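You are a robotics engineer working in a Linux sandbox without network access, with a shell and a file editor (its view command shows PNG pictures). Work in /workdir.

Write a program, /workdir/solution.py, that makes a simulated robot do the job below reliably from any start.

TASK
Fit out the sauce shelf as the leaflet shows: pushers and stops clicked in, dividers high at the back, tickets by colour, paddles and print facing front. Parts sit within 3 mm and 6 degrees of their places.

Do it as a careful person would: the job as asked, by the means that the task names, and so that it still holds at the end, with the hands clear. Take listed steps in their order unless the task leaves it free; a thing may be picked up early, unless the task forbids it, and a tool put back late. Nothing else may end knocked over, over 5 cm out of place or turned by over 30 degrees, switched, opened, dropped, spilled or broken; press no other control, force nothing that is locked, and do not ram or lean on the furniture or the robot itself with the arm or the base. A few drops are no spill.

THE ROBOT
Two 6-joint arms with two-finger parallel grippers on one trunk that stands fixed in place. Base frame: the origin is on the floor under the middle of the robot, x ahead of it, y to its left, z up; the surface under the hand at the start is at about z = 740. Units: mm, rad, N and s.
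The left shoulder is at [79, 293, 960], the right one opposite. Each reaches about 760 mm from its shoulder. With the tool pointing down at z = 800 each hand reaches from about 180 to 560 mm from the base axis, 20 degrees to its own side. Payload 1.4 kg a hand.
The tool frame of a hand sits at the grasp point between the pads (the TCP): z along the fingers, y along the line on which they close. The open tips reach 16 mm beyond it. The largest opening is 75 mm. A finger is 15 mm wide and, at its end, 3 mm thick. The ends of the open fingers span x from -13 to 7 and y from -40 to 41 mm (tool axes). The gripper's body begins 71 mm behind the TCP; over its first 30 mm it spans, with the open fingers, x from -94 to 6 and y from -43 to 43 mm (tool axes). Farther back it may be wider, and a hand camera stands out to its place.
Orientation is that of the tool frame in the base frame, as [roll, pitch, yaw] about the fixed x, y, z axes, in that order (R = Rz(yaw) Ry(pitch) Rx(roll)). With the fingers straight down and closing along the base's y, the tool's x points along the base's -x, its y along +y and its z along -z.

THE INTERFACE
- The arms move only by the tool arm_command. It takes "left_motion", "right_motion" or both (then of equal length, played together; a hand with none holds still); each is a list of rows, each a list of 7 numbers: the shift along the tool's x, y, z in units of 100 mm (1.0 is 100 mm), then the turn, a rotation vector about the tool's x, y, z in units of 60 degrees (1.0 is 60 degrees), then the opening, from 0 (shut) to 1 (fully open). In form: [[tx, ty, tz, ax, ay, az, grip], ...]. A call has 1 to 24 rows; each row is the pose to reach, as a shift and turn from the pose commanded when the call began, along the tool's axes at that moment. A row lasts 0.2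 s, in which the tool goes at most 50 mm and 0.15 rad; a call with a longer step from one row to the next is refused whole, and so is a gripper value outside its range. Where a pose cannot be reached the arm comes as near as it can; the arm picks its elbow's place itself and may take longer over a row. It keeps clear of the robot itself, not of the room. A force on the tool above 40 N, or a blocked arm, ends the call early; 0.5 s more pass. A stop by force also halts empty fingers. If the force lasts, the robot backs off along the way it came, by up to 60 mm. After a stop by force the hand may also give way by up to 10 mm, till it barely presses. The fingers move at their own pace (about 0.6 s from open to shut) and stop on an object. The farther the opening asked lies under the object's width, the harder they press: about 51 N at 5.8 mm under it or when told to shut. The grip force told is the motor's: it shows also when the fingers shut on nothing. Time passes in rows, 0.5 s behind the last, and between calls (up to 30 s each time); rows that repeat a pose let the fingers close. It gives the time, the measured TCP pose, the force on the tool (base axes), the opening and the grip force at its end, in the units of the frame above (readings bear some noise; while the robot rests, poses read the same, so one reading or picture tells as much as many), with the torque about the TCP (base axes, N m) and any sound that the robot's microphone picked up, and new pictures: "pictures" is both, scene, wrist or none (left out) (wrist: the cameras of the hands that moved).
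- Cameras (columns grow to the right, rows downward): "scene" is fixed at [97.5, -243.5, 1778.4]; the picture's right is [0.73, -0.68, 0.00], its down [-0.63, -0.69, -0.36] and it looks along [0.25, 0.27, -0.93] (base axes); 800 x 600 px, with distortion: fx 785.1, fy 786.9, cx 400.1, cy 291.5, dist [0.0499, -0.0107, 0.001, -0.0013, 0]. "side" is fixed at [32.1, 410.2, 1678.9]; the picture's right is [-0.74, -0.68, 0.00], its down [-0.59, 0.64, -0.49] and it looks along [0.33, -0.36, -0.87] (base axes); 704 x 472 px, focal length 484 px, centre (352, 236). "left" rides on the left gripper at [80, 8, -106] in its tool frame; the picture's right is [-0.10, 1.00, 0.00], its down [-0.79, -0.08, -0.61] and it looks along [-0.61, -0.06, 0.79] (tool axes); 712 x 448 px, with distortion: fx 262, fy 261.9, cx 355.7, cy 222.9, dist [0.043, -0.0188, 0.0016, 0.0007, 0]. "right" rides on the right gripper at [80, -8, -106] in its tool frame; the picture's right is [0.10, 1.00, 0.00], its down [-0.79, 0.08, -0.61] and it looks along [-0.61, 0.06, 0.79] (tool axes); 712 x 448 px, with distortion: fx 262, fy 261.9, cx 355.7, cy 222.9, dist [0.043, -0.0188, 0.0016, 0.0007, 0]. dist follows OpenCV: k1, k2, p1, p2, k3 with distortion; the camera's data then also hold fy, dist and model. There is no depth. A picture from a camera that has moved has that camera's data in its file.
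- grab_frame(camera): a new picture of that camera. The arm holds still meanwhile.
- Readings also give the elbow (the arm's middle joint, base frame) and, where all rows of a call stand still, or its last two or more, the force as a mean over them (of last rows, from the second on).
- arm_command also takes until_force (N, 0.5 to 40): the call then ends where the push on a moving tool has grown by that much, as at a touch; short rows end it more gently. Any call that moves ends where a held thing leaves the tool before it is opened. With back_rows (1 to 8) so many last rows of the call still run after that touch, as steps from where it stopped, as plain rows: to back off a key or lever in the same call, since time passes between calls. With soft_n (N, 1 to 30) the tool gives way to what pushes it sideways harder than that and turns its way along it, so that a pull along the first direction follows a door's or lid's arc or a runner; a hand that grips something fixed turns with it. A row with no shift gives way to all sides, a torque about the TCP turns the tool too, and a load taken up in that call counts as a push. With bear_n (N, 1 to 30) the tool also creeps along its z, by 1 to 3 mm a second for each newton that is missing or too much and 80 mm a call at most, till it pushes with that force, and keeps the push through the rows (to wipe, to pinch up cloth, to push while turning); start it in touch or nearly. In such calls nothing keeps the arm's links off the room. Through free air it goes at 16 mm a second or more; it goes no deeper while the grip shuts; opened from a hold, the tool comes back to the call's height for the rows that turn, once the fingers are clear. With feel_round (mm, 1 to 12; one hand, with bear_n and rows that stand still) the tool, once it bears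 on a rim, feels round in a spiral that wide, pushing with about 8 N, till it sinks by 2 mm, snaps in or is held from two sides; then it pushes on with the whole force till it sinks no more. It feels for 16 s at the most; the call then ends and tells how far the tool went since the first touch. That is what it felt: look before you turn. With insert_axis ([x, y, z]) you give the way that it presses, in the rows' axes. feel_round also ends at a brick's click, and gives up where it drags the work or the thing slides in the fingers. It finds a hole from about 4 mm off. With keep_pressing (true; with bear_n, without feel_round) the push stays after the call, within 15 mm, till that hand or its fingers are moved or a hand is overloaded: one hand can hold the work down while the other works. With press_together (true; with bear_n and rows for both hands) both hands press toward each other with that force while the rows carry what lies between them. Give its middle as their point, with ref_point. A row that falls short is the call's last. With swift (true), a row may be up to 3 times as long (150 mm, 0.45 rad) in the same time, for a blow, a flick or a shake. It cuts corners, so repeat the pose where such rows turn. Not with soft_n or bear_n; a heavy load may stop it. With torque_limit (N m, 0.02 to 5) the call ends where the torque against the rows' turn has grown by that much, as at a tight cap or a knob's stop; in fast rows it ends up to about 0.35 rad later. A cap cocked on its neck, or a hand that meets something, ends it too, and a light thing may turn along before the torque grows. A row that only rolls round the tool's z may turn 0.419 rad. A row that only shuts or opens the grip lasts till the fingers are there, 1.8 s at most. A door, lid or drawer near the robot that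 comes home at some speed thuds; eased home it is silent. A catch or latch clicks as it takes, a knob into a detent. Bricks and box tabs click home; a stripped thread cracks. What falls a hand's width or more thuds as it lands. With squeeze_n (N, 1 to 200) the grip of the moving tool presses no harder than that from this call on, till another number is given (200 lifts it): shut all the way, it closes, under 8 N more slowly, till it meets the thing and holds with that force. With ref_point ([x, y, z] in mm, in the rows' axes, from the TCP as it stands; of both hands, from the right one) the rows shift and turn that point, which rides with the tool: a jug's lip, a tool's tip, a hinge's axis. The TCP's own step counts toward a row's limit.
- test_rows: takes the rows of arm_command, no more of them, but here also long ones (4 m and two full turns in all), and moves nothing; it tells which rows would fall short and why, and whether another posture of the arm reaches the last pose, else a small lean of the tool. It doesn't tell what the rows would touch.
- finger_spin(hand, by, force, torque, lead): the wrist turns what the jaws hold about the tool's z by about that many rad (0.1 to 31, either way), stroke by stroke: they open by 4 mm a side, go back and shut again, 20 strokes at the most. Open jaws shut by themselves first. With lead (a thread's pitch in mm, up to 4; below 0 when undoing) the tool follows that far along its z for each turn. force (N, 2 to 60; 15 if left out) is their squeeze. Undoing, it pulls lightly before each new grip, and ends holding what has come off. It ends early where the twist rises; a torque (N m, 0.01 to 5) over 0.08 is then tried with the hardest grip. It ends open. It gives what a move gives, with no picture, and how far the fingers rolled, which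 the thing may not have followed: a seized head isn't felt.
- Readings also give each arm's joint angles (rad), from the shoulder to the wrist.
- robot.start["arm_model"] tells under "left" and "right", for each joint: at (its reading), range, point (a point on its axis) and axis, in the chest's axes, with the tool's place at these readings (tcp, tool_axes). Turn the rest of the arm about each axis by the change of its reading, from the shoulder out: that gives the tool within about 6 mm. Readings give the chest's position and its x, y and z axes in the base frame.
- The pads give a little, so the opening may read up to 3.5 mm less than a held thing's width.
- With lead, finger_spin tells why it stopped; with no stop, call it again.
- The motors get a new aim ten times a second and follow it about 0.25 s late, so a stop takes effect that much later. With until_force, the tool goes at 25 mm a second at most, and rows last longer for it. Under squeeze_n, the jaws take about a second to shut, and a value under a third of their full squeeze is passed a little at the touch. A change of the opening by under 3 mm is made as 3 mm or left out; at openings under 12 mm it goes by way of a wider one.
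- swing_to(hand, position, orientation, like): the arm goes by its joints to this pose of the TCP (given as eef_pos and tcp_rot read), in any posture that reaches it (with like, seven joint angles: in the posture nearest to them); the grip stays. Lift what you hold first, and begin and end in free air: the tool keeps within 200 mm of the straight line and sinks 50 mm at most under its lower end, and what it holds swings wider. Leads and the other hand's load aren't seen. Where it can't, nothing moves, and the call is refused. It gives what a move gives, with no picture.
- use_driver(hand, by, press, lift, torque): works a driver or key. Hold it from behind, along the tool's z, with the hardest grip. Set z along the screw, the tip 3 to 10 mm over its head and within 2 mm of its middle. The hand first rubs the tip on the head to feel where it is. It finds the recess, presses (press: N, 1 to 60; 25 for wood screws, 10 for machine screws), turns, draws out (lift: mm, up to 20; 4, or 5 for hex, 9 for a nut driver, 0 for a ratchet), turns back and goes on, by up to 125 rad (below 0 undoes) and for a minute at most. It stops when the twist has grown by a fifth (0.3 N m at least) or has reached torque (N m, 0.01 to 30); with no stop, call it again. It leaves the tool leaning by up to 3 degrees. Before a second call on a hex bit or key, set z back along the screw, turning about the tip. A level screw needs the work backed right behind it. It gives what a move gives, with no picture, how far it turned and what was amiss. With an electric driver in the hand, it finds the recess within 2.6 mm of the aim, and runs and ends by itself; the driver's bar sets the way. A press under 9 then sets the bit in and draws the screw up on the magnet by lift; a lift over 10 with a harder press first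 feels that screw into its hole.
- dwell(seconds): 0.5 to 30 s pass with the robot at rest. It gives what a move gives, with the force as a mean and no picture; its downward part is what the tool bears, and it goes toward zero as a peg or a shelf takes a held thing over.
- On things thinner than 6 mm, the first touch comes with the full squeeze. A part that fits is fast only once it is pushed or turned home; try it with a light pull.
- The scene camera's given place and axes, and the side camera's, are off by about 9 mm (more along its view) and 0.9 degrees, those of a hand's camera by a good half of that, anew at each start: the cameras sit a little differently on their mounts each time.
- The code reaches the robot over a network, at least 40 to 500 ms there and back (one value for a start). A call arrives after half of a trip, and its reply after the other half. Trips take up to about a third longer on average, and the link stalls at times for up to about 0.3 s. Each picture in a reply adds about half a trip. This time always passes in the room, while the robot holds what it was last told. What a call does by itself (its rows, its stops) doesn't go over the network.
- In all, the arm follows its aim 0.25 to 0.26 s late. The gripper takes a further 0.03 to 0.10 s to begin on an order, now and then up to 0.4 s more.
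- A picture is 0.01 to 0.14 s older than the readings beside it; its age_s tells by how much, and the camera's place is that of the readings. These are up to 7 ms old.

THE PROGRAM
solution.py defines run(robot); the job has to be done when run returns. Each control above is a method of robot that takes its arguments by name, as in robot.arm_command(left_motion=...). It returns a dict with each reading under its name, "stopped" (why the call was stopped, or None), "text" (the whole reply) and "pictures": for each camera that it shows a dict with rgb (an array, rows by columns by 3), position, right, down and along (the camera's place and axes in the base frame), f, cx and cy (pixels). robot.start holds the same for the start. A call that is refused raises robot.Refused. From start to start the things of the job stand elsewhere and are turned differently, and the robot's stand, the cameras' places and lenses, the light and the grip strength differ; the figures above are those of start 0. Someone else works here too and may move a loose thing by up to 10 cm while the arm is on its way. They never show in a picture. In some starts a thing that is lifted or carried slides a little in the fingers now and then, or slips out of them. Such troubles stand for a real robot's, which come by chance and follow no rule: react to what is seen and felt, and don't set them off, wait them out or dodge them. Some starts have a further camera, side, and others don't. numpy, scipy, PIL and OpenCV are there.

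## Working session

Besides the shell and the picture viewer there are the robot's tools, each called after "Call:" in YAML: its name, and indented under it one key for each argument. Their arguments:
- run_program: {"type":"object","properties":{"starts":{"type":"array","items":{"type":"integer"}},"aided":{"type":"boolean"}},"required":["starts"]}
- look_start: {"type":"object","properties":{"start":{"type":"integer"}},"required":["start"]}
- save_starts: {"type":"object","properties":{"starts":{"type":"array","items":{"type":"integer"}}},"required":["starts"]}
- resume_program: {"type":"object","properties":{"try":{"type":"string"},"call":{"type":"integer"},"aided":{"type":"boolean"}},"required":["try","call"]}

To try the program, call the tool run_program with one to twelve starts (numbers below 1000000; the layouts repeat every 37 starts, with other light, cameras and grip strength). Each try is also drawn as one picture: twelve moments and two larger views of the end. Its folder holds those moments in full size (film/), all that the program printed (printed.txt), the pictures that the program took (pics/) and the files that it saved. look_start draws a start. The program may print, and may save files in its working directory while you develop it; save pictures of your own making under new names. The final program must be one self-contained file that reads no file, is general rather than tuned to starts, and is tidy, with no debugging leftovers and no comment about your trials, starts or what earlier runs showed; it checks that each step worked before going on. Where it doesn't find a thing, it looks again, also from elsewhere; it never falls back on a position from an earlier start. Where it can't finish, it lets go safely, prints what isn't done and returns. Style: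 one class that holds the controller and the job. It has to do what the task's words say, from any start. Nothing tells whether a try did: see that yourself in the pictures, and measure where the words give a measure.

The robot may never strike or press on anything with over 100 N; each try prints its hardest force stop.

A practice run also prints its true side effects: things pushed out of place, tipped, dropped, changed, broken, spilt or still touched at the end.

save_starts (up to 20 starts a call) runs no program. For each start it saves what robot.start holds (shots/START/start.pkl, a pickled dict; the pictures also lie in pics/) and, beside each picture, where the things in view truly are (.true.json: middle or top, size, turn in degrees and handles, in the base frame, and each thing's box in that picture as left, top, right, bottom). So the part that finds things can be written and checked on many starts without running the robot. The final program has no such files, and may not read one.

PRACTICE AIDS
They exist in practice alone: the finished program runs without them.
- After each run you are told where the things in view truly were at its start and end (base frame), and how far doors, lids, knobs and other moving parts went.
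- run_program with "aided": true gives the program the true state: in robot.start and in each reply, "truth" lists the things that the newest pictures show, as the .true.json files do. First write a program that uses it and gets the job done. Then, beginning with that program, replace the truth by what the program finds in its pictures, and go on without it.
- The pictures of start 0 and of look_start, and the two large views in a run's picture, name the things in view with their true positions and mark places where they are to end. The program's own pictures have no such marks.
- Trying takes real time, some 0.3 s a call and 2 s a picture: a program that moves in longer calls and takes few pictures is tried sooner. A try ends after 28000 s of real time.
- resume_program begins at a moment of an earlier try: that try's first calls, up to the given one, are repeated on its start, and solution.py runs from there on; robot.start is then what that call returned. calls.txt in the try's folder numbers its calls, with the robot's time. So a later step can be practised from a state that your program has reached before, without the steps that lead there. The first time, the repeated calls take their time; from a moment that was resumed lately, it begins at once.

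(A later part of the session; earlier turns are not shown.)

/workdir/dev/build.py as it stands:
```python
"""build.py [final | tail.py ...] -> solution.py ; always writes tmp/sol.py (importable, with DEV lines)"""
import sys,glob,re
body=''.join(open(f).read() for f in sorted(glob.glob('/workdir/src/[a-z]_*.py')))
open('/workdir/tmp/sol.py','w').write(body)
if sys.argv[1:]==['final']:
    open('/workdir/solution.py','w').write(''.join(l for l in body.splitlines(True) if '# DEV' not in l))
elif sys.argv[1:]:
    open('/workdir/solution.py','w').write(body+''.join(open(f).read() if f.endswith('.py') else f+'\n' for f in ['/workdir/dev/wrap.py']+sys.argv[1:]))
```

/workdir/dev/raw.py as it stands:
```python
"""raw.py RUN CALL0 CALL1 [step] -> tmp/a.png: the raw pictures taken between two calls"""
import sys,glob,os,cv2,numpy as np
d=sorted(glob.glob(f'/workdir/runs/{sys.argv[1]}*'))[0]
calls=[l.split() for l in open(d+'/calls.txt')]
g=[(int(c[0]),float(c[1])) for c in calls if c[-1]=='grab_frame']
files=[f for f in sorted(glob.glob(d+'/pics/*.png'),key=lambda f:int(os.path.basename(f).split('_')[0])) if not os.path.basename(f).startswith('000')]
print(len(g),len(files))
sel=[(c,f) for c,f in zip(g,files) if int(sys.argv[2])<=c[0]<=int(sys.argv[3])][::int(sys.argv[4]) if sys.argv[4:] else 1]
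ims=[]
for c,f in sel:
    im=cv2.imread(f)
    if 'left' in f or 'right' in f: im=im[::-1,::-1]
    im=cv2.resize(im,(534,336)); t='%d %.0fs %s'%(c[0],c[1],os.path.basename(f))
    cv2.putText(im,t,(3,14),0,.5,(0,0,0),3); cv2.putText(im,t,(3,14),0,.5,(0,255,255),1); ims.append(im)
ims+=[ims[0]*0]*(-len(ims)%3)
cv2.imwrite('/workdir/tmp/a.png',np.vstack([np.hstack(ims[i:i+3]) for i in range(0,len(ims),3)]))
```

View /workdir/tmp/a.png

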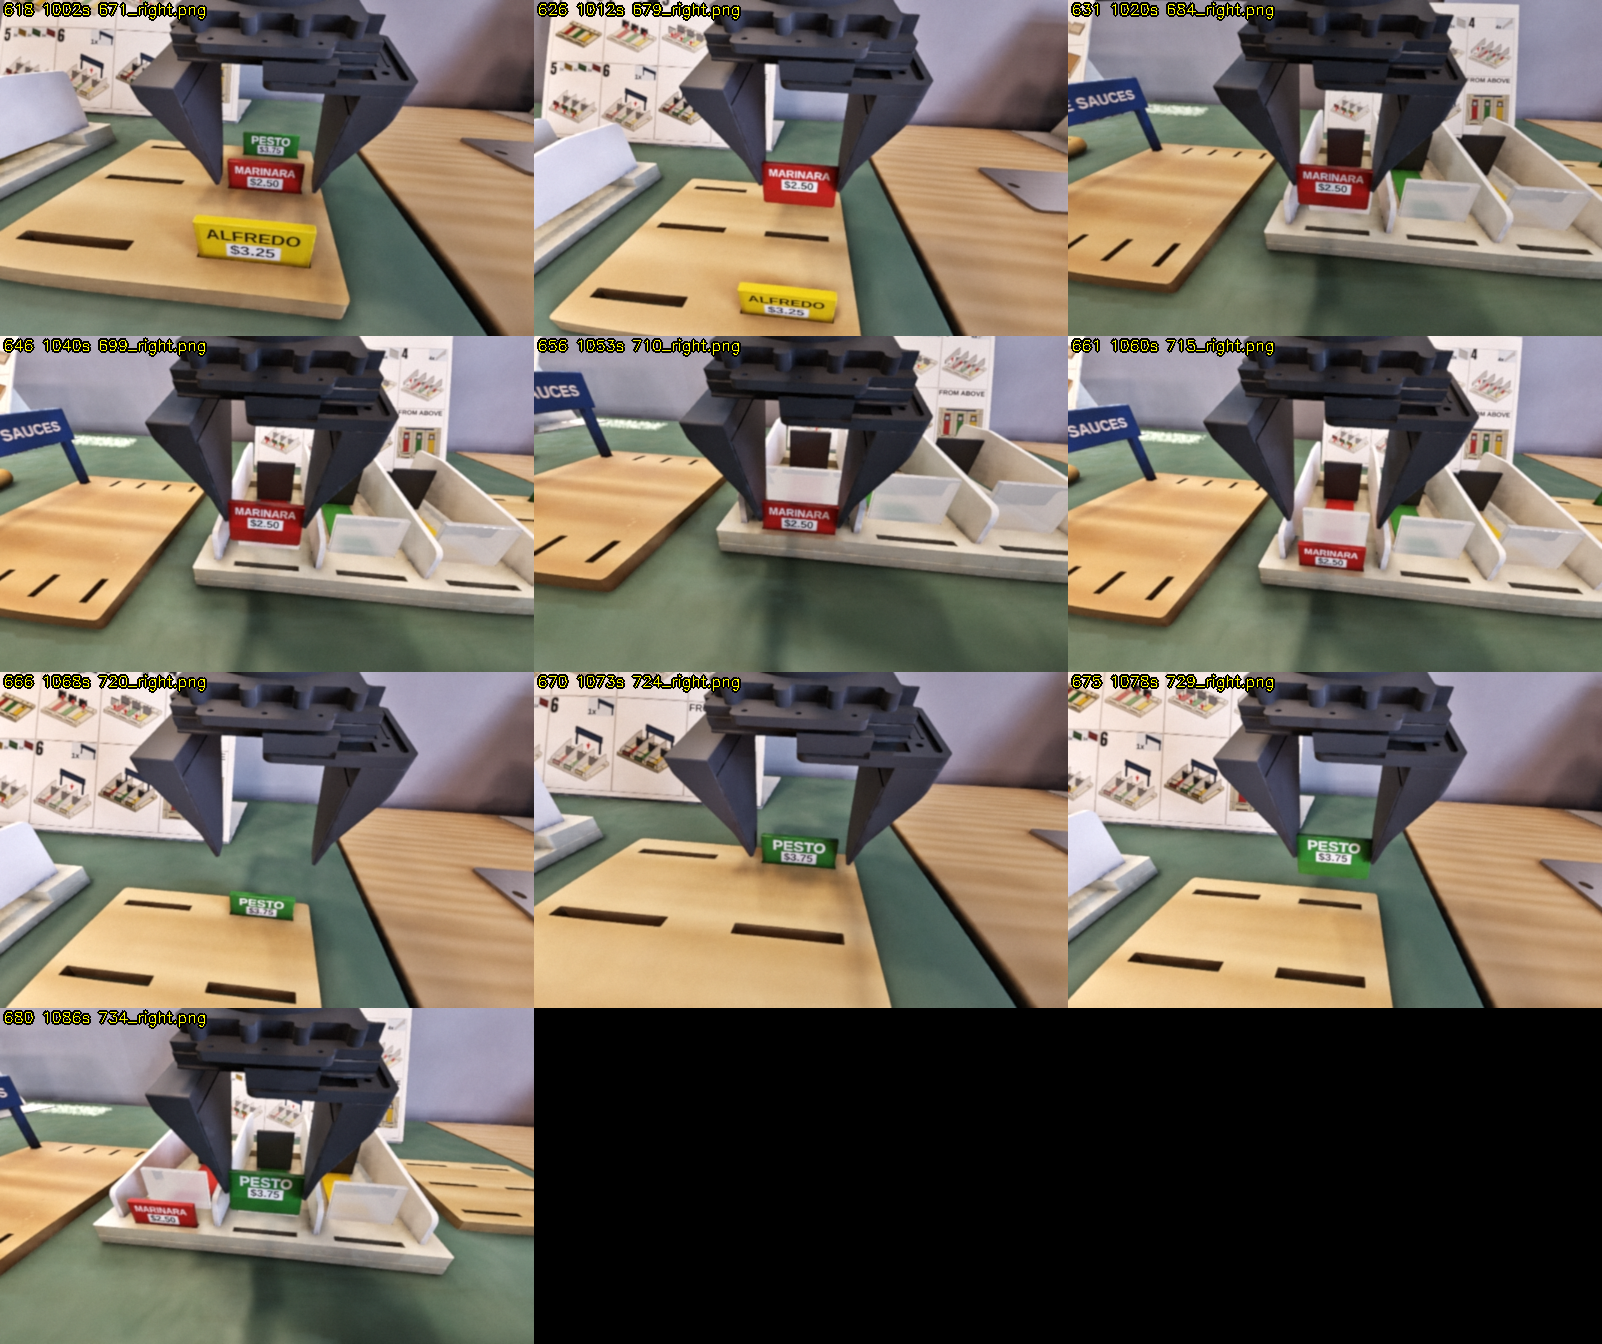

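```bash
cd /workdir && python dev/raw.py 069_start11118 688 930 2
```

```text
157 157
```

View /workdir/tmp/a.png

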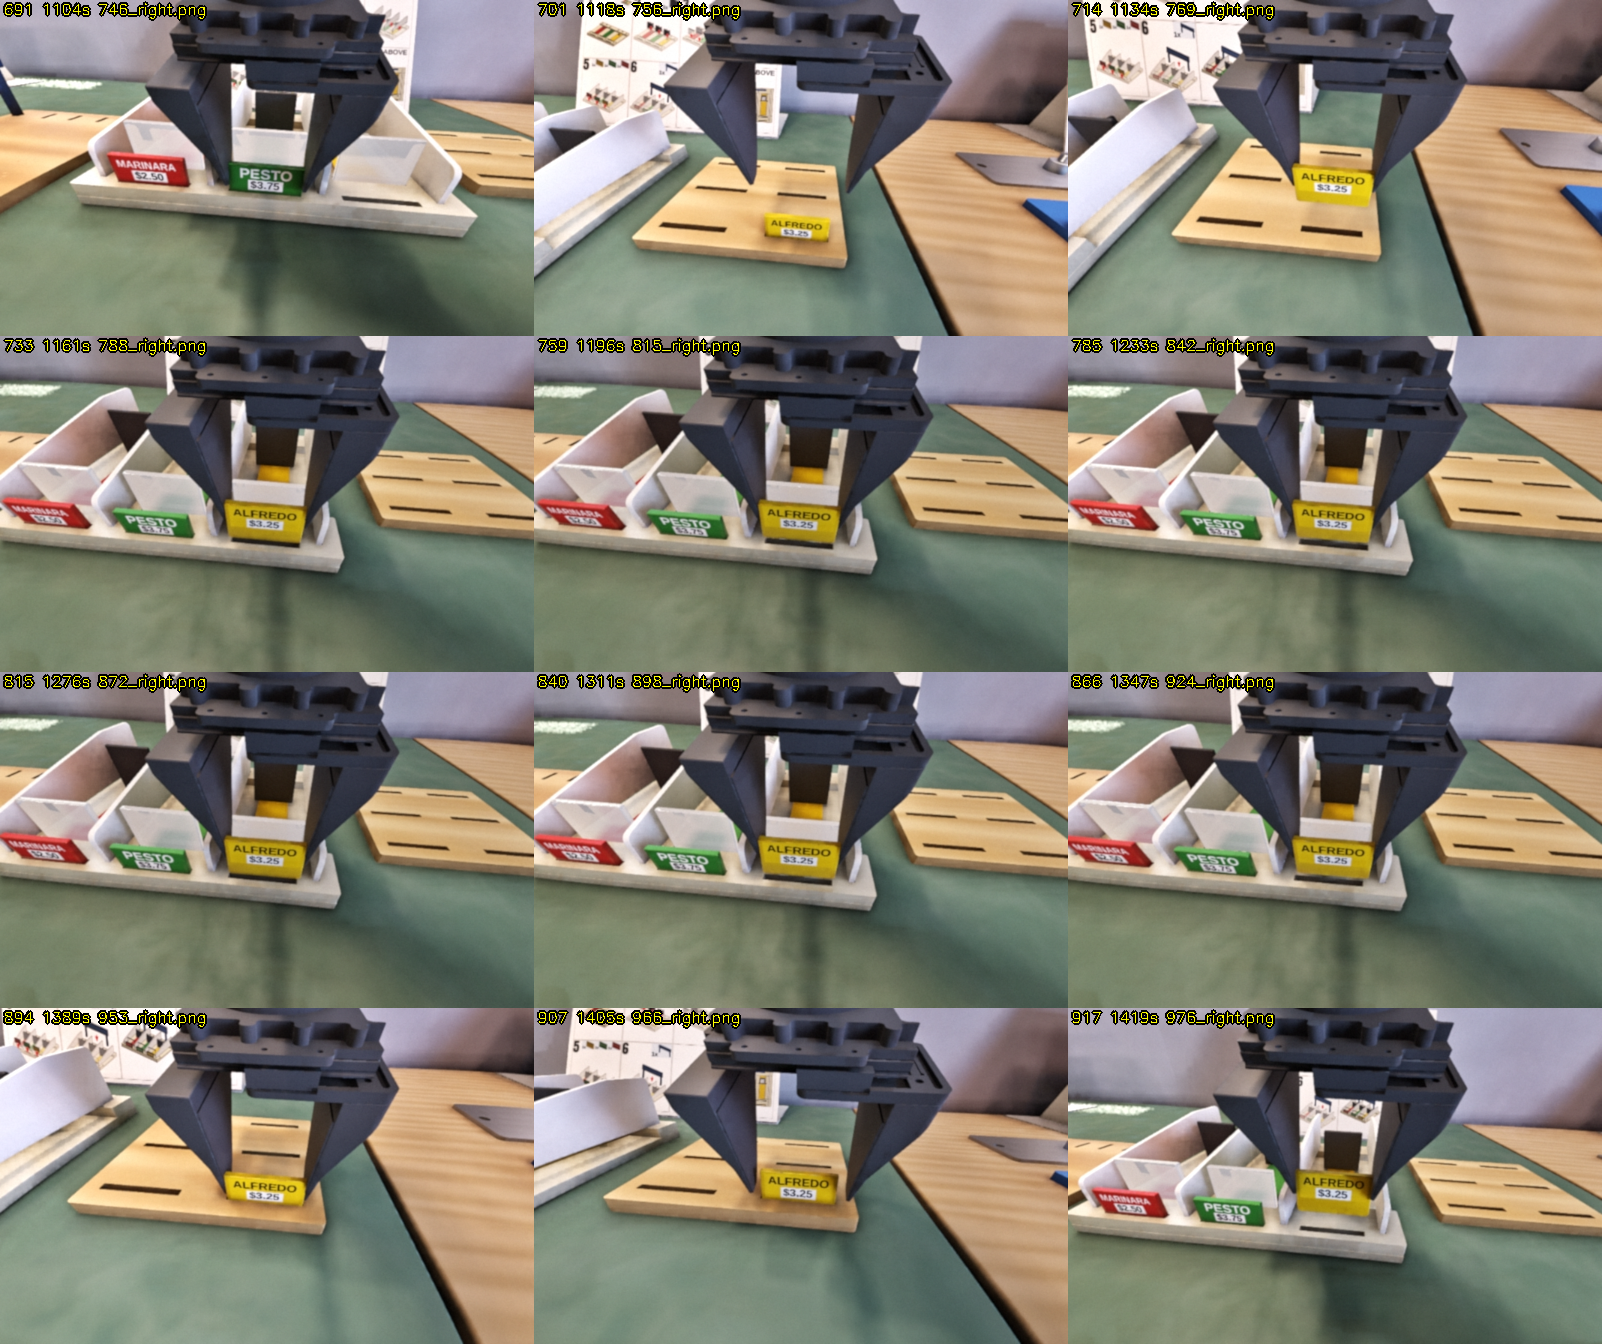

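```bash
cd /workdir && python dev/raw.py 069_start11121 355 400 && cp tmp/a.png tmp/b.png && python dev/raw.py 069_start11122 50 290 4 && cp tmp/a.png tmp/c.png
```

```text
139 139
125 125
```

View /workdir/tmp/b.png

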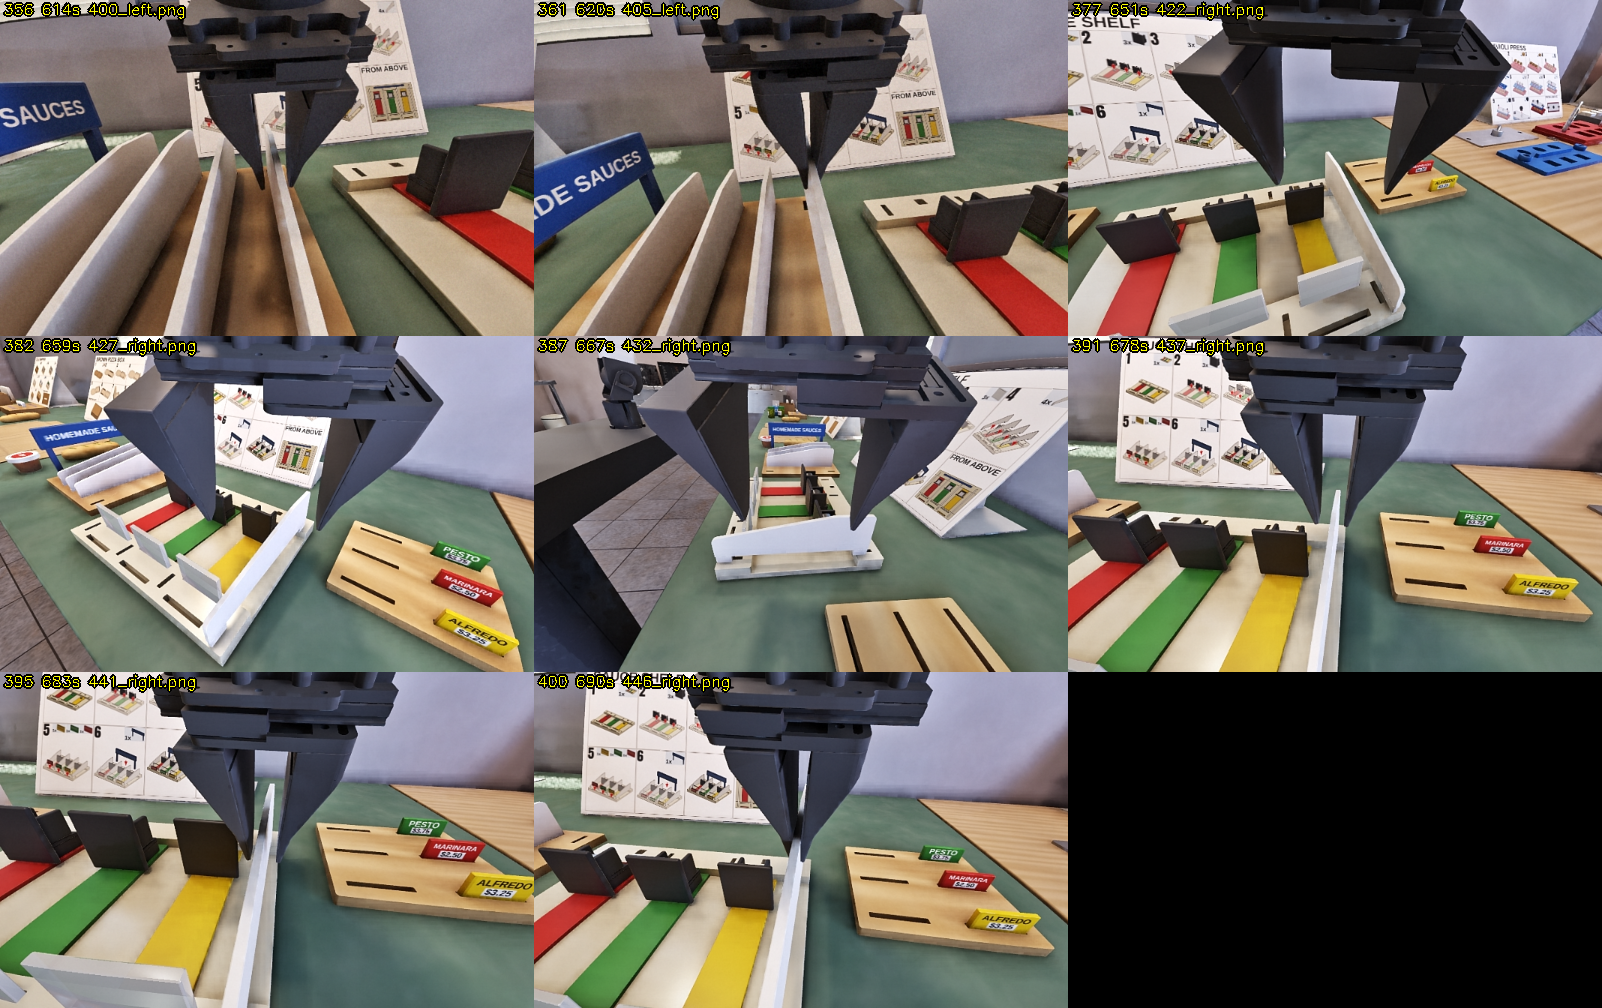

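View /workdir/tmp/c.png

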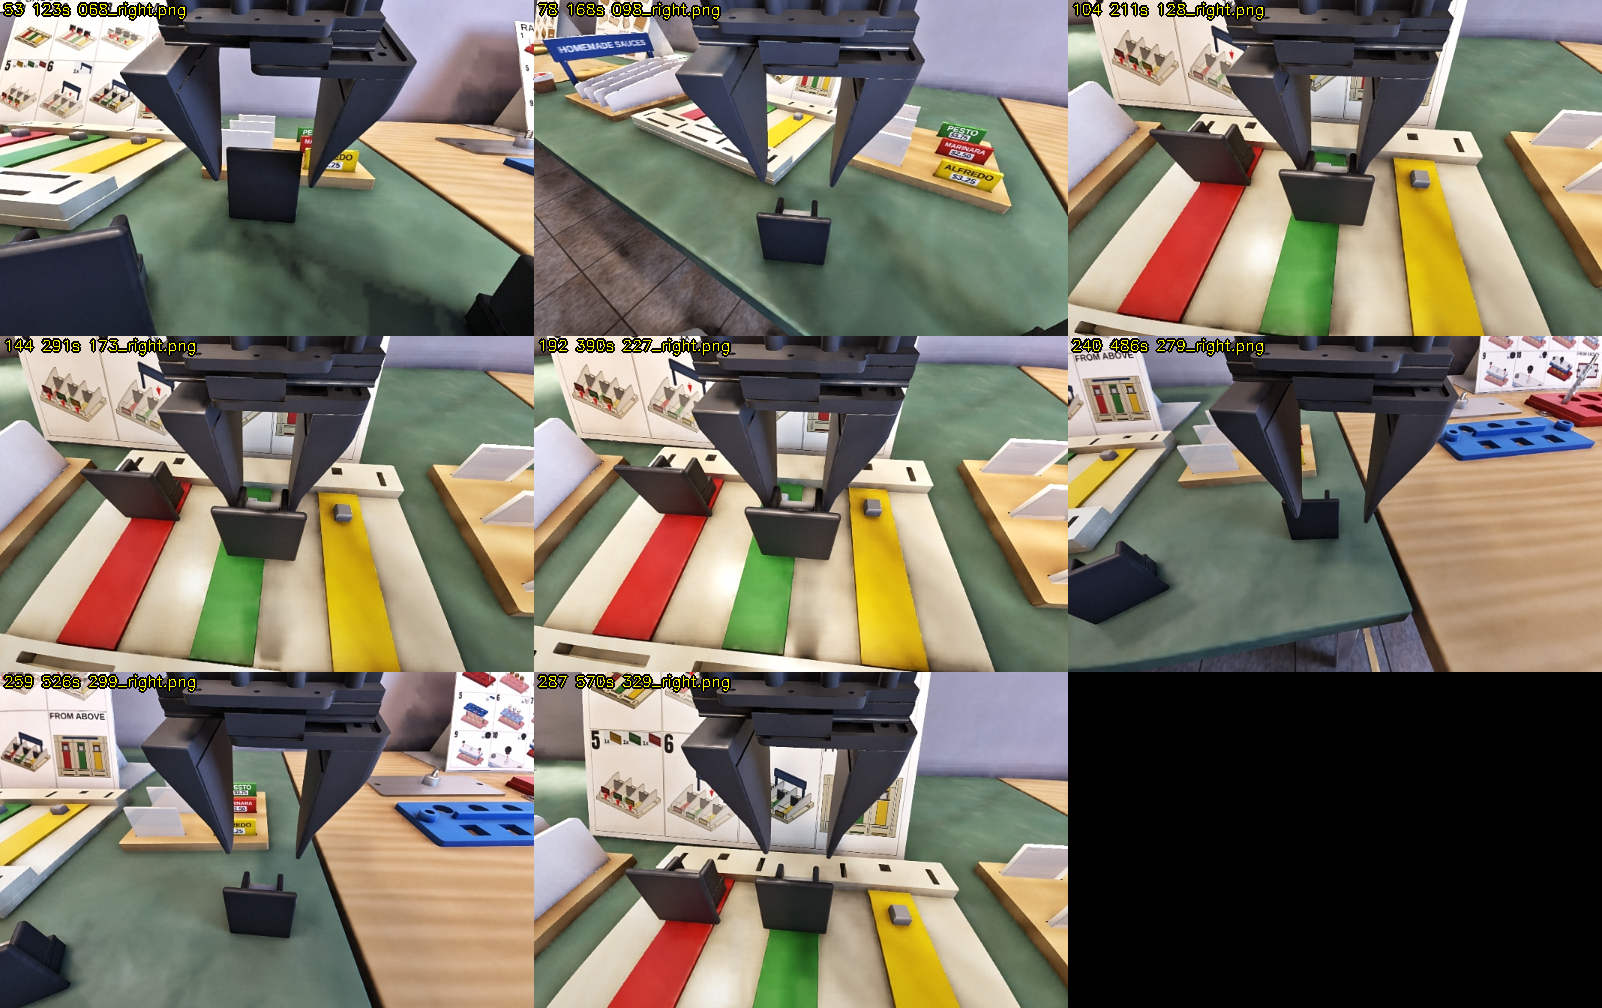

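```bash
cd /workdir && cat dev/x1.py; cat dev/wrap.py; grep -n "# DEV" src/*.py | cut -c1-260; python dev/build.py dev/x1.py
```

```text
def main(F): F.work()


# ======================================================= dev wrapper
import pickle, time, traceback, os
np.set_printoptions(precision=2, suppress=True, linewidth=200)
def deg(v): return np.r_[v[:3], np.degrees(v[3:])]
class Spy:
    def __init__(s, robot): s.robot = robot; s.start = robot.start; s.Refused = robot.Refused; s.n = 0; s.last = robot.start; s.rt = 0
    def __getattr__(s, k):
        def call(**kw):
            s.n += 1; t = time.time(); s.last = getattr(s.robot, k)(**kw); s.rt += time.time() - t; return s.last
        return call
class Dev(ShelfFitter):
    log = []; lines = []; marks = []
    def say(s, *a): s.lines.append('[%d] ' % s.robot.n + ' '.join(('%.2f' % x if isinstance(x, float) else str(x)) for x in a))
    def label(s, t): return t.name + str([f is t for f in s.frames if f.name == t.name].index(True))
    def state(s):
        d = {k: v for k, v in s.__dict__.items() if k != 'robot'}; d['reading'] = {k: v for k, v in s.reading.items() if k != 'pictures'}
        forms = [f.shape for f in s.frames]
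        for f in s.frames: f.shape = None
        whole, s.shelf.whole = s.shelf.whole, None
        b = pickle.dumps(d); s.shelf.whole = whole
        for f, x in zip(s.frames, forms): f.shape = x
        return b
    def snap(s, camera):
        v = super().snap(camera); v.n = s.robot.n; p = s.robot.last['pictures'][camera.name]
        import zlib
        s.log.append(('snap', v.n, camera.name, {k: x for k, x in p.items() if k != 'rgb'}, zlib.compress(s.state(), 1))); return v
    def note(s, kind, *a):
        if kind == 'fit':
            view, thing, T, cov, fit, blur = a; found = fit.share >= .7
            s.say('  fit', s.label(thing), 'OK ' if found else 'BAD', 'sh %.2f n %d blur %.1f chi %.0f' % (fit.share, fit.count, blur, fit.step @ inv(cov) @ fit.step), deg(fit.step))
            if fit.count: s.log.append(('fit', view.n, s.label(thing), T @ step_pose(fit.step), fit.rim.points.astype(np.float32), fit.good, found))
        elif kind == 'try': a[3] > .55 and s.say('   try', s.label(a[0]), a[1][:3, 3], a[1][2, :3], float(a[2]), float(a[3]))
        elif kind == 'mark':
            s.say('MARK', *a); s.marks.append((s.robot.n, a, s.state()))
        else: s.say(kind, *a)
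def restore(F, b):
    forms = [f.shape for f in F.frames]; F.__dict__.update(pickle.loads(b))
    for f, x in zip(F.frames, forms): f.shape = x; f.whole = None
    F.record(F.steps[0], F.steps[0].fitted)
RESUME = None
def run(robot):
    t0 = time.time(); spy = Spy(robot)
    if RESUME:
        import base64, zlib
        start, n, b = pickle.loads(zlib.decompress(base64.b64decode(RESUME))); now = spy.start; spy.start = start
        F = Dev(spy); restore(F, b); spy.n = n
    else: F = Dev(spy)
    try: main(F)
    except Exception: F.say(traceback.format_exc()); print(traceback.format_exc()[-1500:])
    print('calls', spy.n, 'robot t', F.reading['t'], 'real %.0f in calls %.0f' % (time.time() - t0, spy.rt))
    st = dict(spy.start); st['pictures'] = {c: {k: x for k, x in p.items() if k != 'rgb'} for c, p in st['pictures'].items()}
    pickle.dump(dict(start=st, log=F.log, marks=F.marks), open('log.pkl', 'wb')); open('log.txt', 'w').write('\n'.join(F.lines) + '\n')
src/d_vision.py:51:                      faces=faces[seen], owner=form.owner[on][seen],  # DEV
src/d_vision.py:118:        self.note("fit", view, thing, T, cov, max(fits, key=lambda fit: fit.share), blur)  # DEV
src/d_vision.py:192:                self.note("try", thing, T, score, share)  # DEV
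src/d_vision.py:310:            self.note("try", part, T, score, share)  # DEV
src/d_vision.py:379:        if self.cov is not cov:  # DEV
src/d_vision.py:380:            self.note("SLID", self.label(thing), pose_step(inv(T) @ thing.T @ step_pose(fit.step)) * [1, 1, 1, 57, 57, 57], "swung" * (thing.T is not T))  # DEV
src/e_motion.py:17:                self.note("stopped", [l for l in self.reading["text"].split("\n") if not l.startswith(("left_", "right_", "chest"))], aims[-1])  # DEV
src/e_motion.py:59:            self.note("settle", miss[0], (self.angles_for(arm, T) - arm.q) * 1000, arm.bias * 1000)  # DEV
src/g_handle.py:44:        self.note("grasp", part.name, pose_step(grasp.T @ self.where(part, arm.hand)) * [1, 1, 1, 57, 57, 57])  # DEV
src/g_handle.py:52:            self.note("gap", self.reading[arm.side + "_finger_gap"])  # DEV
src/g_handle.py:69:        self.note("dragged", way, (moved - self.where(part))[:3, 3], (self.where(arm.hand) - hand)[2, 3])  # DEV
src/g_handle.py:99:        self.note("move over", move.arm.side, "cost", float(move.cost), move.grasp.T[:3, 3], move.grasp.T[:3, 2], "at", move.meeting[:3, 3], (move.meeting @ inv(part.T))[:3, 2], (move.meeting @ move.grasp.T)[:3, 2], move.target[1] is goal)  
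src/g_handle.py:114:        self.note("held", arm.load.name, pose_step(arm.grasp.T @ arm.load.T) * [1, 1, 1, 57, 57, 57], self.reading[arm.side + "_finger_gap"])  # DEV
src/g_handle.py:148:        self.note("wiggle", down, miss.ravel(), push.ravel(), self.reading[arm.side + "_contact_force"], self.reading.get("heard"))  # DEV
src/g_handle.py:163:        self.note("above", miss.ravel())  # DEV
src/g_handle.py:192:        before = part.T  # DEV
src/g_handle.py:195:        self.note("gauge", heights, pose_step(inv(before) @ part.T) * [1, 1, 1, 57, 57, 57])  # DEV
src/g_handle.py:226:                    self.note("in", self.feet(arm, holder, T)[1].ravel(), pose_step(inv(T) @ self.where(part, holder))[3:] * 57)  # DEV
src/h_job.py:123:            self.note("slide", float(done), float(force), pose_step(inv(track) @ self.shelf.T) * [1, 1, 1, 57, 57, 57], (self.where(arm.hand, self.shelf) - touch)[:3, 3])  # DEV
src/h_job.py:141:        norm(shift) < 30 and self.note("sits", self.label(part), shift, turn * 57)  # DEV
src/h_job.py:180:            self.note("move", self.label(move.part), move.arm.side, "cost", float(move.cost), move.grasp.T[:3, 3], move.grasp.T[:3, 2], "to", *(["other hand"] if move.target[1] is None else move.target[1][:3, [3, 0]].T), move.target[1] is step
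src/h_job.py:227:        self.note("mark", len(self.fitted()))  # DEV
src/h_job.py:246:            self.note("MISHAP", str(mishap))  # DEV
```

Call:
run_program:
  starts: [11118,11122,11125]

```text
start 11118: the program ran to its end; ended at 1139 s after 709 calls; force stops 0; side effects: none; picture: runs/070_start11118/film.png
truly, at the start (base frame, mm): lane divider middle [400.0, 281.0, 775.0], turned -90.0 degrees; lane divider middle [400.0, 323.0, 775.0], turned -90.0 degrees; lane divider middle [400.0, 365.0, 775.0], turned -90.0 degrees; lane divider middle [400.0, 407.0, 775.0], turned -90.0 degrees; marinara ticket middle [465.0, -283.0, 758.0], turned -90.0 degrees; pesto ticket middle [525.0, -283.0, 758.0], turned -90.0 degrees; alfredo ticket middle [405.0, -283.0, 758.0], turned -90.0 degrees; header sign middle [400.0, 453.0, 800.0], turned 0.0 degrees; pusher middle [326.0, -165.0, 759.0], turned -51.0 degrees; front stop middle [405.0, -187.0, 766.0], turned -90.0 degrees; pusher middle [252.0, -257.0, 759.0], turned 84.0 degrees; front stop middle [465.0, -187.0, 766.0], turned -90.0 degrees; pusher middle [337.0, -335.0, 769.0], turned -59.0 degrees; front stop middle [525.0, -187.0, 766.0], turned -90.0 degrees; sauce shelf middle [410.0, 60.0, 752.0], turned -90.0 degrees; punch carrier middle [445.0, -685.0, 751.0], turned -90.0 degrees
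truly, at the end (base frame, mm): lane divider middle [443.0, -72.0, 785.0], turned -90.0 degrees; lane divider middle [444.0, 16.0, 785.0], turned -90.0 degrees; lane divider middle [443.0, 104.0, 785.0], turned -90.0 degrees; lane divider middle [443.0, 192.0, 785.0], turned -90.0 degrees; marinara ticket middle [337.0, 148.0, 768.0], turned -90.0 degrees; pesto ticket middle [338.0, 60.0, 768.0], turned -91.0 degrees; alfredo ticket middle [338.0, -28.0, 768.0], turned -90.0 degrees; header sign middle [544.0, 60.0, 810.0], turned -90.0 degrees; pusher middle [489.0, -28.0, 783.0], turned -90.0 degrees; front stop middle [365.0, 60.0, 776.0], turned -90.0 degrees; pusher middle [489.0, 60.0, 783.0], turned -90.0 degrees; front stop middle [365.0, 148.0, 776.0], turned -90.0 degrees; pusher middle [489.0, 148.0, 783.0], turned -90.0 degrees; front stop middle [365.0, -28.0, 776.0], turned -90.0 degrees; sealed dip cup middle [285.0, 598.0, 760.0], turned -90.0 degrees; frozen spinach stromboli middle [425.0, 598.0, 756.0], turned -93.0 degrees
Mishap: the pusher isn't where it was
calls 709 robot t 1138.8 real 1009 in calls 935

start 11122: the program ran to its end; ended at 929 s after 558 calls; force stops 0; side effects: none; picture: runs/070_start11122/film.png
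truly, at the start (base frame, mm): lane divider middle [450.0, 181.0, 775.0], turned -90.0 degrees; lane divider middle [450.0, 223.0, 775.0], turned -90.0 degrees; lane divider middle [450.0, 265.0, 775.0], turned -90.0 degrees; lane divider middle [450.0, 307.0, 775.0], turned -90.0 degrees; marinara ticket middle [515.0, -383.0, 758.0], turned -90.0 degrees; pesto ticket middle [575.0, -383.0, 758.0], turned -90.0 degrees; alfredo ticket middle [455.0, -383.0, 758.0], turned -90.0 degrees; header sign middle [450.0, 353.0, 800.0], turned 0.0 degrees; pusher middle [294.0, -253.0, 769.0], turned -65.0 degrees; front stop middle [455.0, -287.0, 766.0], turned -90.0 degrees; pusher middle [390.0, -316.0, 769.0], turned -90.0 degrees; front stop middle [515.0, -287.0, 766.0], turned -90.0 degrees; pusher middle [290.0, -429.0, 769.0], turned -105.0 degrees; front stop middle [575.0, -287.0, 766.0], turned -90.0 degrees; sealed dip cup middle [335.0, 498.0, 760.0], turned -90.0 degrees; frozen spinach stromboli middle [475.0, 498.0, 756.0], turned -93.0 degrees
truly, at the end (base frame, mm): lane divider middle [460.0, -172.0, 785.0], turned -90.0 degrees; lane divider middle [460.0, -84.0, 785.0], turned -90.0 degrees; lane divider middle [459.0, 4.0, 785.0], turned -90.0 degrees; lane divider middle [460.0, 91.0, 785.0], turned -90.0 degrees; marinara ticket middle [353.0, 48.0, 768.0], turned -90.0 degrees; pesto ticket middle [353.0, -41.0, 768.0], turned -90.0 degrees; alfredo ticket middle [353.0, -129.0, 768.0], turned -90.0 degrees; header sign middle [560.0, -40.0, 810.0], turned -90.0 degrees; pusher middle [505.0, -40.0, 783.0], turned -90.0 degrees; front stop middle [381.0, 48.0, 776.0], turned -90.0 degrees; pusher middle [505.0, 48.0, 783.0], turned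 -90.0 degrees; front stop middle [381.0, -40.0, 776.0], turned -90.0 degrees; pusher middle [505.0, -128.0, 783.0], turned -90.0 degrees; front stop middle [381.0, -128.0, 776.0], turned -90.0 degrees; sealed dip cup middle [335.0, 498.0, 760.0], turned -90.0 degrees; brown pizza box left front ear middle [304.0, 648.0, 741.0], turned to 0.0 degrees (shut 90.0, open 0.0)
truly, parts that move: brown pizza box left front ear turns from 90 (shut) to 0 (open) degrees: 0 at the start, 0 to 0 on the way, 0 at the end
calls 558 robot t 928.6 real 798 in calls 740

start 11125: the program ran to its end; ended at 1030 s after 692 calls; force stops 0; side effects: none; picture: runs/070_start11125/film.png
truly, at the start (base frame, mm): lane divider middle [450.0, 131.0, 775.0], turned -90.0 degrees; lane divider middle [450.0, 173.0, 775.0], turned -90.0 degrees; lane divider middle [450.0, 215.0, 775.0], turned -90.0 degrees; lane divider middle [450.0, 257.0, 775.0], turned -90.0 degrees; marinara ticket middle [515.0, -433.0, 758.0], turned -90.0 degrees; pesto ticket middle [575.0, -433.0, 758.0], turned -90.0 degrees; alfredo ticket middle [455.0, -433.0, 758.0], turned -90.0 degrees; header sign middle [450.0, 303.0, 800.0], turned 0.0 degrees; pusher middle [352.0, -310.0, 759.0], turned -70.0 degrees; front stop middle [455.0, -337.0, 766.0], turned -90.0 degrees; pusher middle [316.0, -397.0, 769.0], turned -87.0 degrees; front stop middle [515.0, -337.0, 766.0], turned -90.0 degrees; pusher middle [315.0, -482.0, 759.0], turned 171.0 degrees; front stop middle [575.0, -337.0, 766.0], turned -90.0 degrees; sealed dip cup middle [335.0, 448.0, 760.0], turned -90.0 degrees; frozen spinach stromboli middle [475.0, 448.0, 756.0], turned -93.0 degrees
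truly, at the end (base frame, mm): lane divider middle [457.0, -222.0, 785.0], turned -91.0 degrees; lane divider middle [457.0, -134.0, 785.0], turned -91.0 degrees; lane divider middle [458.0, -45.0, 785.0], turned -91.0 degrees; lane divider middle [459.0, 42.0, 785.0], turned -91.0 degrees; marinara ticket middle [352.0, -1.0, 768.0], turned -91.0 degrees; pesto ticket middle [351.0, -89.0, 768.0], turned -91.0 degrees; alfredo ticket middle [350.0, -177.0, 768.0], turned -91.0 degrees; header sign middle [558.0, -91.0, 810.0], turned -91.0 degrees; pusher middle [502.0, -179.0, 783.0], turned -90.0 degrees; front stop middle [380.0, -1.0, 776.0], turned -91.0 degrees; pusher middle [504.0, -3.0, 783.0], turned -91.0 degrees; front stop middle [379.0, -89.0, 776.0], turned -91.0 degrees; pusher middle [503.0, -91.0, 783.0], turned -91.0 degrees; front stop middle [378.0, -177.0, 776.0], turned -91.0 degrees; sealed dip cup middle [335.0, 448.0, 760.0], turned -90.0 degrees; brown pizza box left front ear middle [304.0, 598.0, 741.0], turned to 0.0 degrees (shut 90.0, open 0.0)
truly, parts that move: brown pizza box left front ear turns from 90 (shut) to 0 (open) degrees: 0 at the start, 0 to 0 on the way, 0 at the end
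calls 692 robot t 1030.4 real 959 in calls 886
```

```bash
cd /workdir && awk '/move ticket0/,/move header/' runs/070_start11118/log.txt | grep -v "  fit\|settle\|sits" | cut -c1-190; echo; grep -n "move pusher\|wiggle\|held\|SLID" runs/070_start11122/log.txt | head -24 | cut -c1-190; for r in runs/068_* runs/070_*; do echo $r $(grep -c gauge $r/log.txt) $(grep -c wiggle $r/log.txt); done
```

```text
[551] move ticket0 right cost 6.98 [-5.92  0.   34.62] [ 0.38  0.   -0.92] to [-106.   88.   10.] [1. 0. 0.] True
[561] grasp ticket [ 0.95 -0.4  -0.26  0.07  0.04 -0.06]
[566] held ticket [ 1.44 -0.01  0.32 -0.06  0.34  0.  ] 55.10
[574] above [ 0.7   1.99 10.75  0.64  1.98 11.21]
[575] wiggle 4 [-0.68  0.2  10.67 -0.71  0.2  10.69] [0. 0. 0. 0.] [-1.4, -2.6, 4.9] None
[576] wiggle 4 [-0.2   1.29 10.89 -0.35  1.3  11.05] [ 0.07 -0.02  0.07 -0.02] [1.5, 4.8, 4.3] None
[577] wiggle 4 [ 2.16 -2.02  8.16  2.49 -2.02  7.8 ] [ 0.09 -0.15  0.11 -0.15] [-4.0, -8.5, 2.0] None
[578] wiggle 7 [ 1.32  1.37 -1.46  1.62  1.37 -1.35] [-0.11  0.05 -0.09  0.05] [1.0, 1.0, 4.7] None
[579] wiggle 8 [ 0.23  1.43 -1.48  0.17  1.43 -1.36] [0. 0. 0. 0.] [-0.5, -0.9, 8.3] None
[581] in [ 0.29 -0.13 -0.4   0.39 -0.13 -0.39] [ 0.01  0.88 -0.11]
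[586] MARK 11
[586] move ticket1 right cost 7.03 [-5.92  0.   34.62] [ 0.38  0.   -0.92] to [-106.    0.   10.] [1. 0. 0.] True
[595] grasp ticket [-0.32 -0.56 -0.42 -0.42  0.08 -0.19]
[600] held ticket [-0.28 -0.12 -0.37 -0.11 -0.3  -0.02] 55.10
[610] above [-0.89  0.9  11.07 -0.87  0.9  11.06]
[611] wiggle 4 [-1.06  1.07 11.47 -0.97  1.07 11.62] [0. 0. 0. 0.] [2.6, 1.7, 4.7] None
[612] wiggle 4 [ 0.2   2.23 10.63  0.6   2.23 11.1 ] [ 0.11 -0.11  0.1  -0.11] [0.1, -0.7, 5.0] None
[613] wiggle 4 [ 2.29 -0.54  9.02  2.79 -0.54  8.96] [ 0.09 -0.31  0.04 -0.31] [1.7, 0.9, 2.7] None
[614] wiggle 4 [ 2.04 -0.45  6.59  2.46 -0.45  6.58] [-0.11 -0.25 -0.16 -0.25] [0.5, -1.9, 1.5] None
[615] wiggle 7 [ 0.45  0.11 -0.58  0.76  0.1  -0.73] [-0.31 -0.21 -0.36 -0.21] [0.5, -2.0, 2.3] None
[616] wiggle 8 [ 0.7   0.17 -0.62  1.01  0.17 -0.63] [0. 0. 0. 0.] [0.4, -0.9, 8.8] None
[618] in [-0.17 -0.73  0.2   0.28 -0.73  0.09] [-0.11  0.92 -0.46]
[623] MARK 12
[623] move ticket2 right cost 6.64 [-5.92  0.   34.62] [ 0.38  0.   -0.92] to [-106.  -88.   10.] [1. 0. 0.] True
[632] grasp ticket [ 1.02  0.12 -0.99  0.05 -0.09  0.14]
[637] held ticket [ 1.14 -0.01 -0.64 -0.05  0.52 -0.02] 55.10
[645] above [ 0.93  0.84 10.9   1.01  0.84 11.16]
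[646] wiggle 4 [ 0.51  1.54 10.95  0.61  1.54 11.28] [0. 0. 0. 0.] [0.7, 0.2, 3.2] None
[647] wiggle 4 [ 0.89 -0.7   9.6   1.07 -0.7   9.47] [-0.05 -0.15 -0.06 -0.15] [0.3, 0.4, 1.7] None
[648] wiggle 4 [0.27 0.36 6.79 0.63 0.35 6.76] [-0.14 -0.08 -0.17 -0.08] [0.6, 0.3, 1.5] None
[649] wiggle 7 [1.01 0.73 1.69 1.29 0.72 1.88] [-0.17 -0.12 -0.23 -0.12] [2.3, 1.3, 1.4] None
[650] wiggle 8 [ 1.8   0.01 -0.73  2.34  0.   -0.52] [0. 0. 0. 0.] [1.3, -0.3, 5.4] None
[652] in [-0.05 -0.17 -0.38  0.26 -0.17 -0.36] [ 0.01  0.31 -0.31]
[657] MARK 13
[657] move header0 left cost 6.97 [  0.     4.21 108.55] [-0.   -0.61 -0.79] to [101.   0.  10.] [1. 0. 0.] True

60:[45] move pusher0 right cost 7.97 [-23.6   0.   49.1] [ 0.5   0.   -0.87] to [48. 88. 14.] [1. 0. 0.] True
72:[58] held pusher [ 0.84  0.16 -0.01  0.05  0.11  0.04] 51.00
80:[68] wiggle 4 [ 0.77 -0.79  1.95  0.76 -0.79  1.91] [0. 0. 0. 0.] [-0.4, -0.4, 0.8] None
81:[69] wiggle 14 [ 0.83 -0.59  2.46  0.78 -0.59  2.32] [0. 0. 0. 0.] [1.1, 2.0, 13.1] None
82:[70] wiggle 22 [ 0.68 -2.22  1.16  0.68 -2.23  0.86] [0. 0. 0. 0.] [2.2, 1.3, 19.5] snap
89:[75] move pusher2 right cost 6.00 [ 0.33  0.   38.12] [ 0.26  0.   -0.97] to [48.  0. 14.] [1. 0. 0.] True
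104:[89] held pusher [ 0.47  0.15  0.82  0.12 -0.11 -0.15] 33.00
113:[99] wiggle 7 [0.05 0.23 1.61 0.12 0.23 1.44] [0. 0. 0. 0.] [-1.5, -2.1, 2.9] None
114:[100] wiggle 14 [0.14 0.19 1.81 0.18 0.19 1.55] [0. 0. 0. 0.] [0.4, 0.7, 11.2] None
115:[101] wiggle 22 [0.87 0.07 1.25 0.9  0.07 1.17] [0. 0. 0. 0.] [-5.9, -4.0, 19.5] snap
123:[106] move pusher1 right cost 5.87 [ 0.63  0.   38.58] [ 0.13  0.   -0.99] to [ 48. -88.  14.] [1. 0. 0.] True
135:[120] held pusher [ 1.05  0.14 -0.22  0.15 -0.28  0.04] 33.20
141:[128] wiggle 4 [-0.37 -0.31  7.67 -0.29 -0.31  7.58] [0. 0. 0. 0.] [-0.7, -0.2, 0.1] None
142:[129] wiggle 4 [-0.13 -0.27  1.1  -0.05 -0.27  1.04] [0.04 0.03 0.03 0.03] [-6.4, -2.0, 0.6] None
143:[130] wiggle 14 [-0.31 -0.21  1.32 -0.23 -0.21  1.23] [0. 0. 0. 0.] [3.8, 1.6, 14.0] None
144:[131] wiggle 22 [-0.37  0.84  1.03 -0.36  0.84  0.98] [0. 0. 0. 0.] [0.4, -0.5, 20.0] snap
163:[150] held stop [-1.03 -0.07  0.92 -0.08  1.04  0.02] 59.00
173:[161] wiggle 4 [ 2.04 -0.11 11.32  2.02 -0.11 11.3 ] [0. 0. 0. 0.] [-1.4, -3.0, 2.9] None
174:[162] wiggle 4 [ 2.13 -0.14 11.59  2.03 -0.14 11.54] [-0.2   0.01 -0.2   0.01] [3.0, 3.0, 3.6] None
175:[163] wiggle 4 [-1.26 -0.42 10.09 -1.3  -0.43  9.82] [-0.4   0.03 -0.4   0.03] [1.7, -0.4, 3.1] None
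176:[164] wiggle 4 [-0.23 -0.79  7.49 -0.33 -0.79  7.32] [-0.27  0.07 -0.27  0.07] [0.9, 0.0, 2.0] None
177:[165] wiggle 7 [-0.31 -0.59  1.13 -0.46 -0.59  0.83] [-0.25  0.15 -0.24  0.15] [-1.6, -3.8, 3.5] None
178:[166] wiggle 14 [0.33 0.02 0.24 0.32 0.02 0.03] [0. 0. 0. 0.] [0.8, 1.1, 10.8] snap
202:[189] held stop [-0.11  0.06  1.94  0.07  1.18 -0.04] 59.00
runs/068_start11100 0 45
runs/068_start11101 2 67
runs/068_start11102 1 54
runs/068_start11103 0 48
runs/068_start11105 1 68
runs/068_start11107 0 48
runs/068_start11109 0 51
runs/068_start11113 0 46
runs/068_start11114 1 64
runs/068_start11115 0 48
runs/068_start11117 2 69
runs/068_start7426 0 55
runs/070_start11118 1 66
runs/070_start11122 1 56
runs/070_start11125 4 77
```

```bash
cd /workdir && cp tmp/final_069.py solution.py && python dev/raw.py 069_start11125 590 671
```

```text
124 124
```

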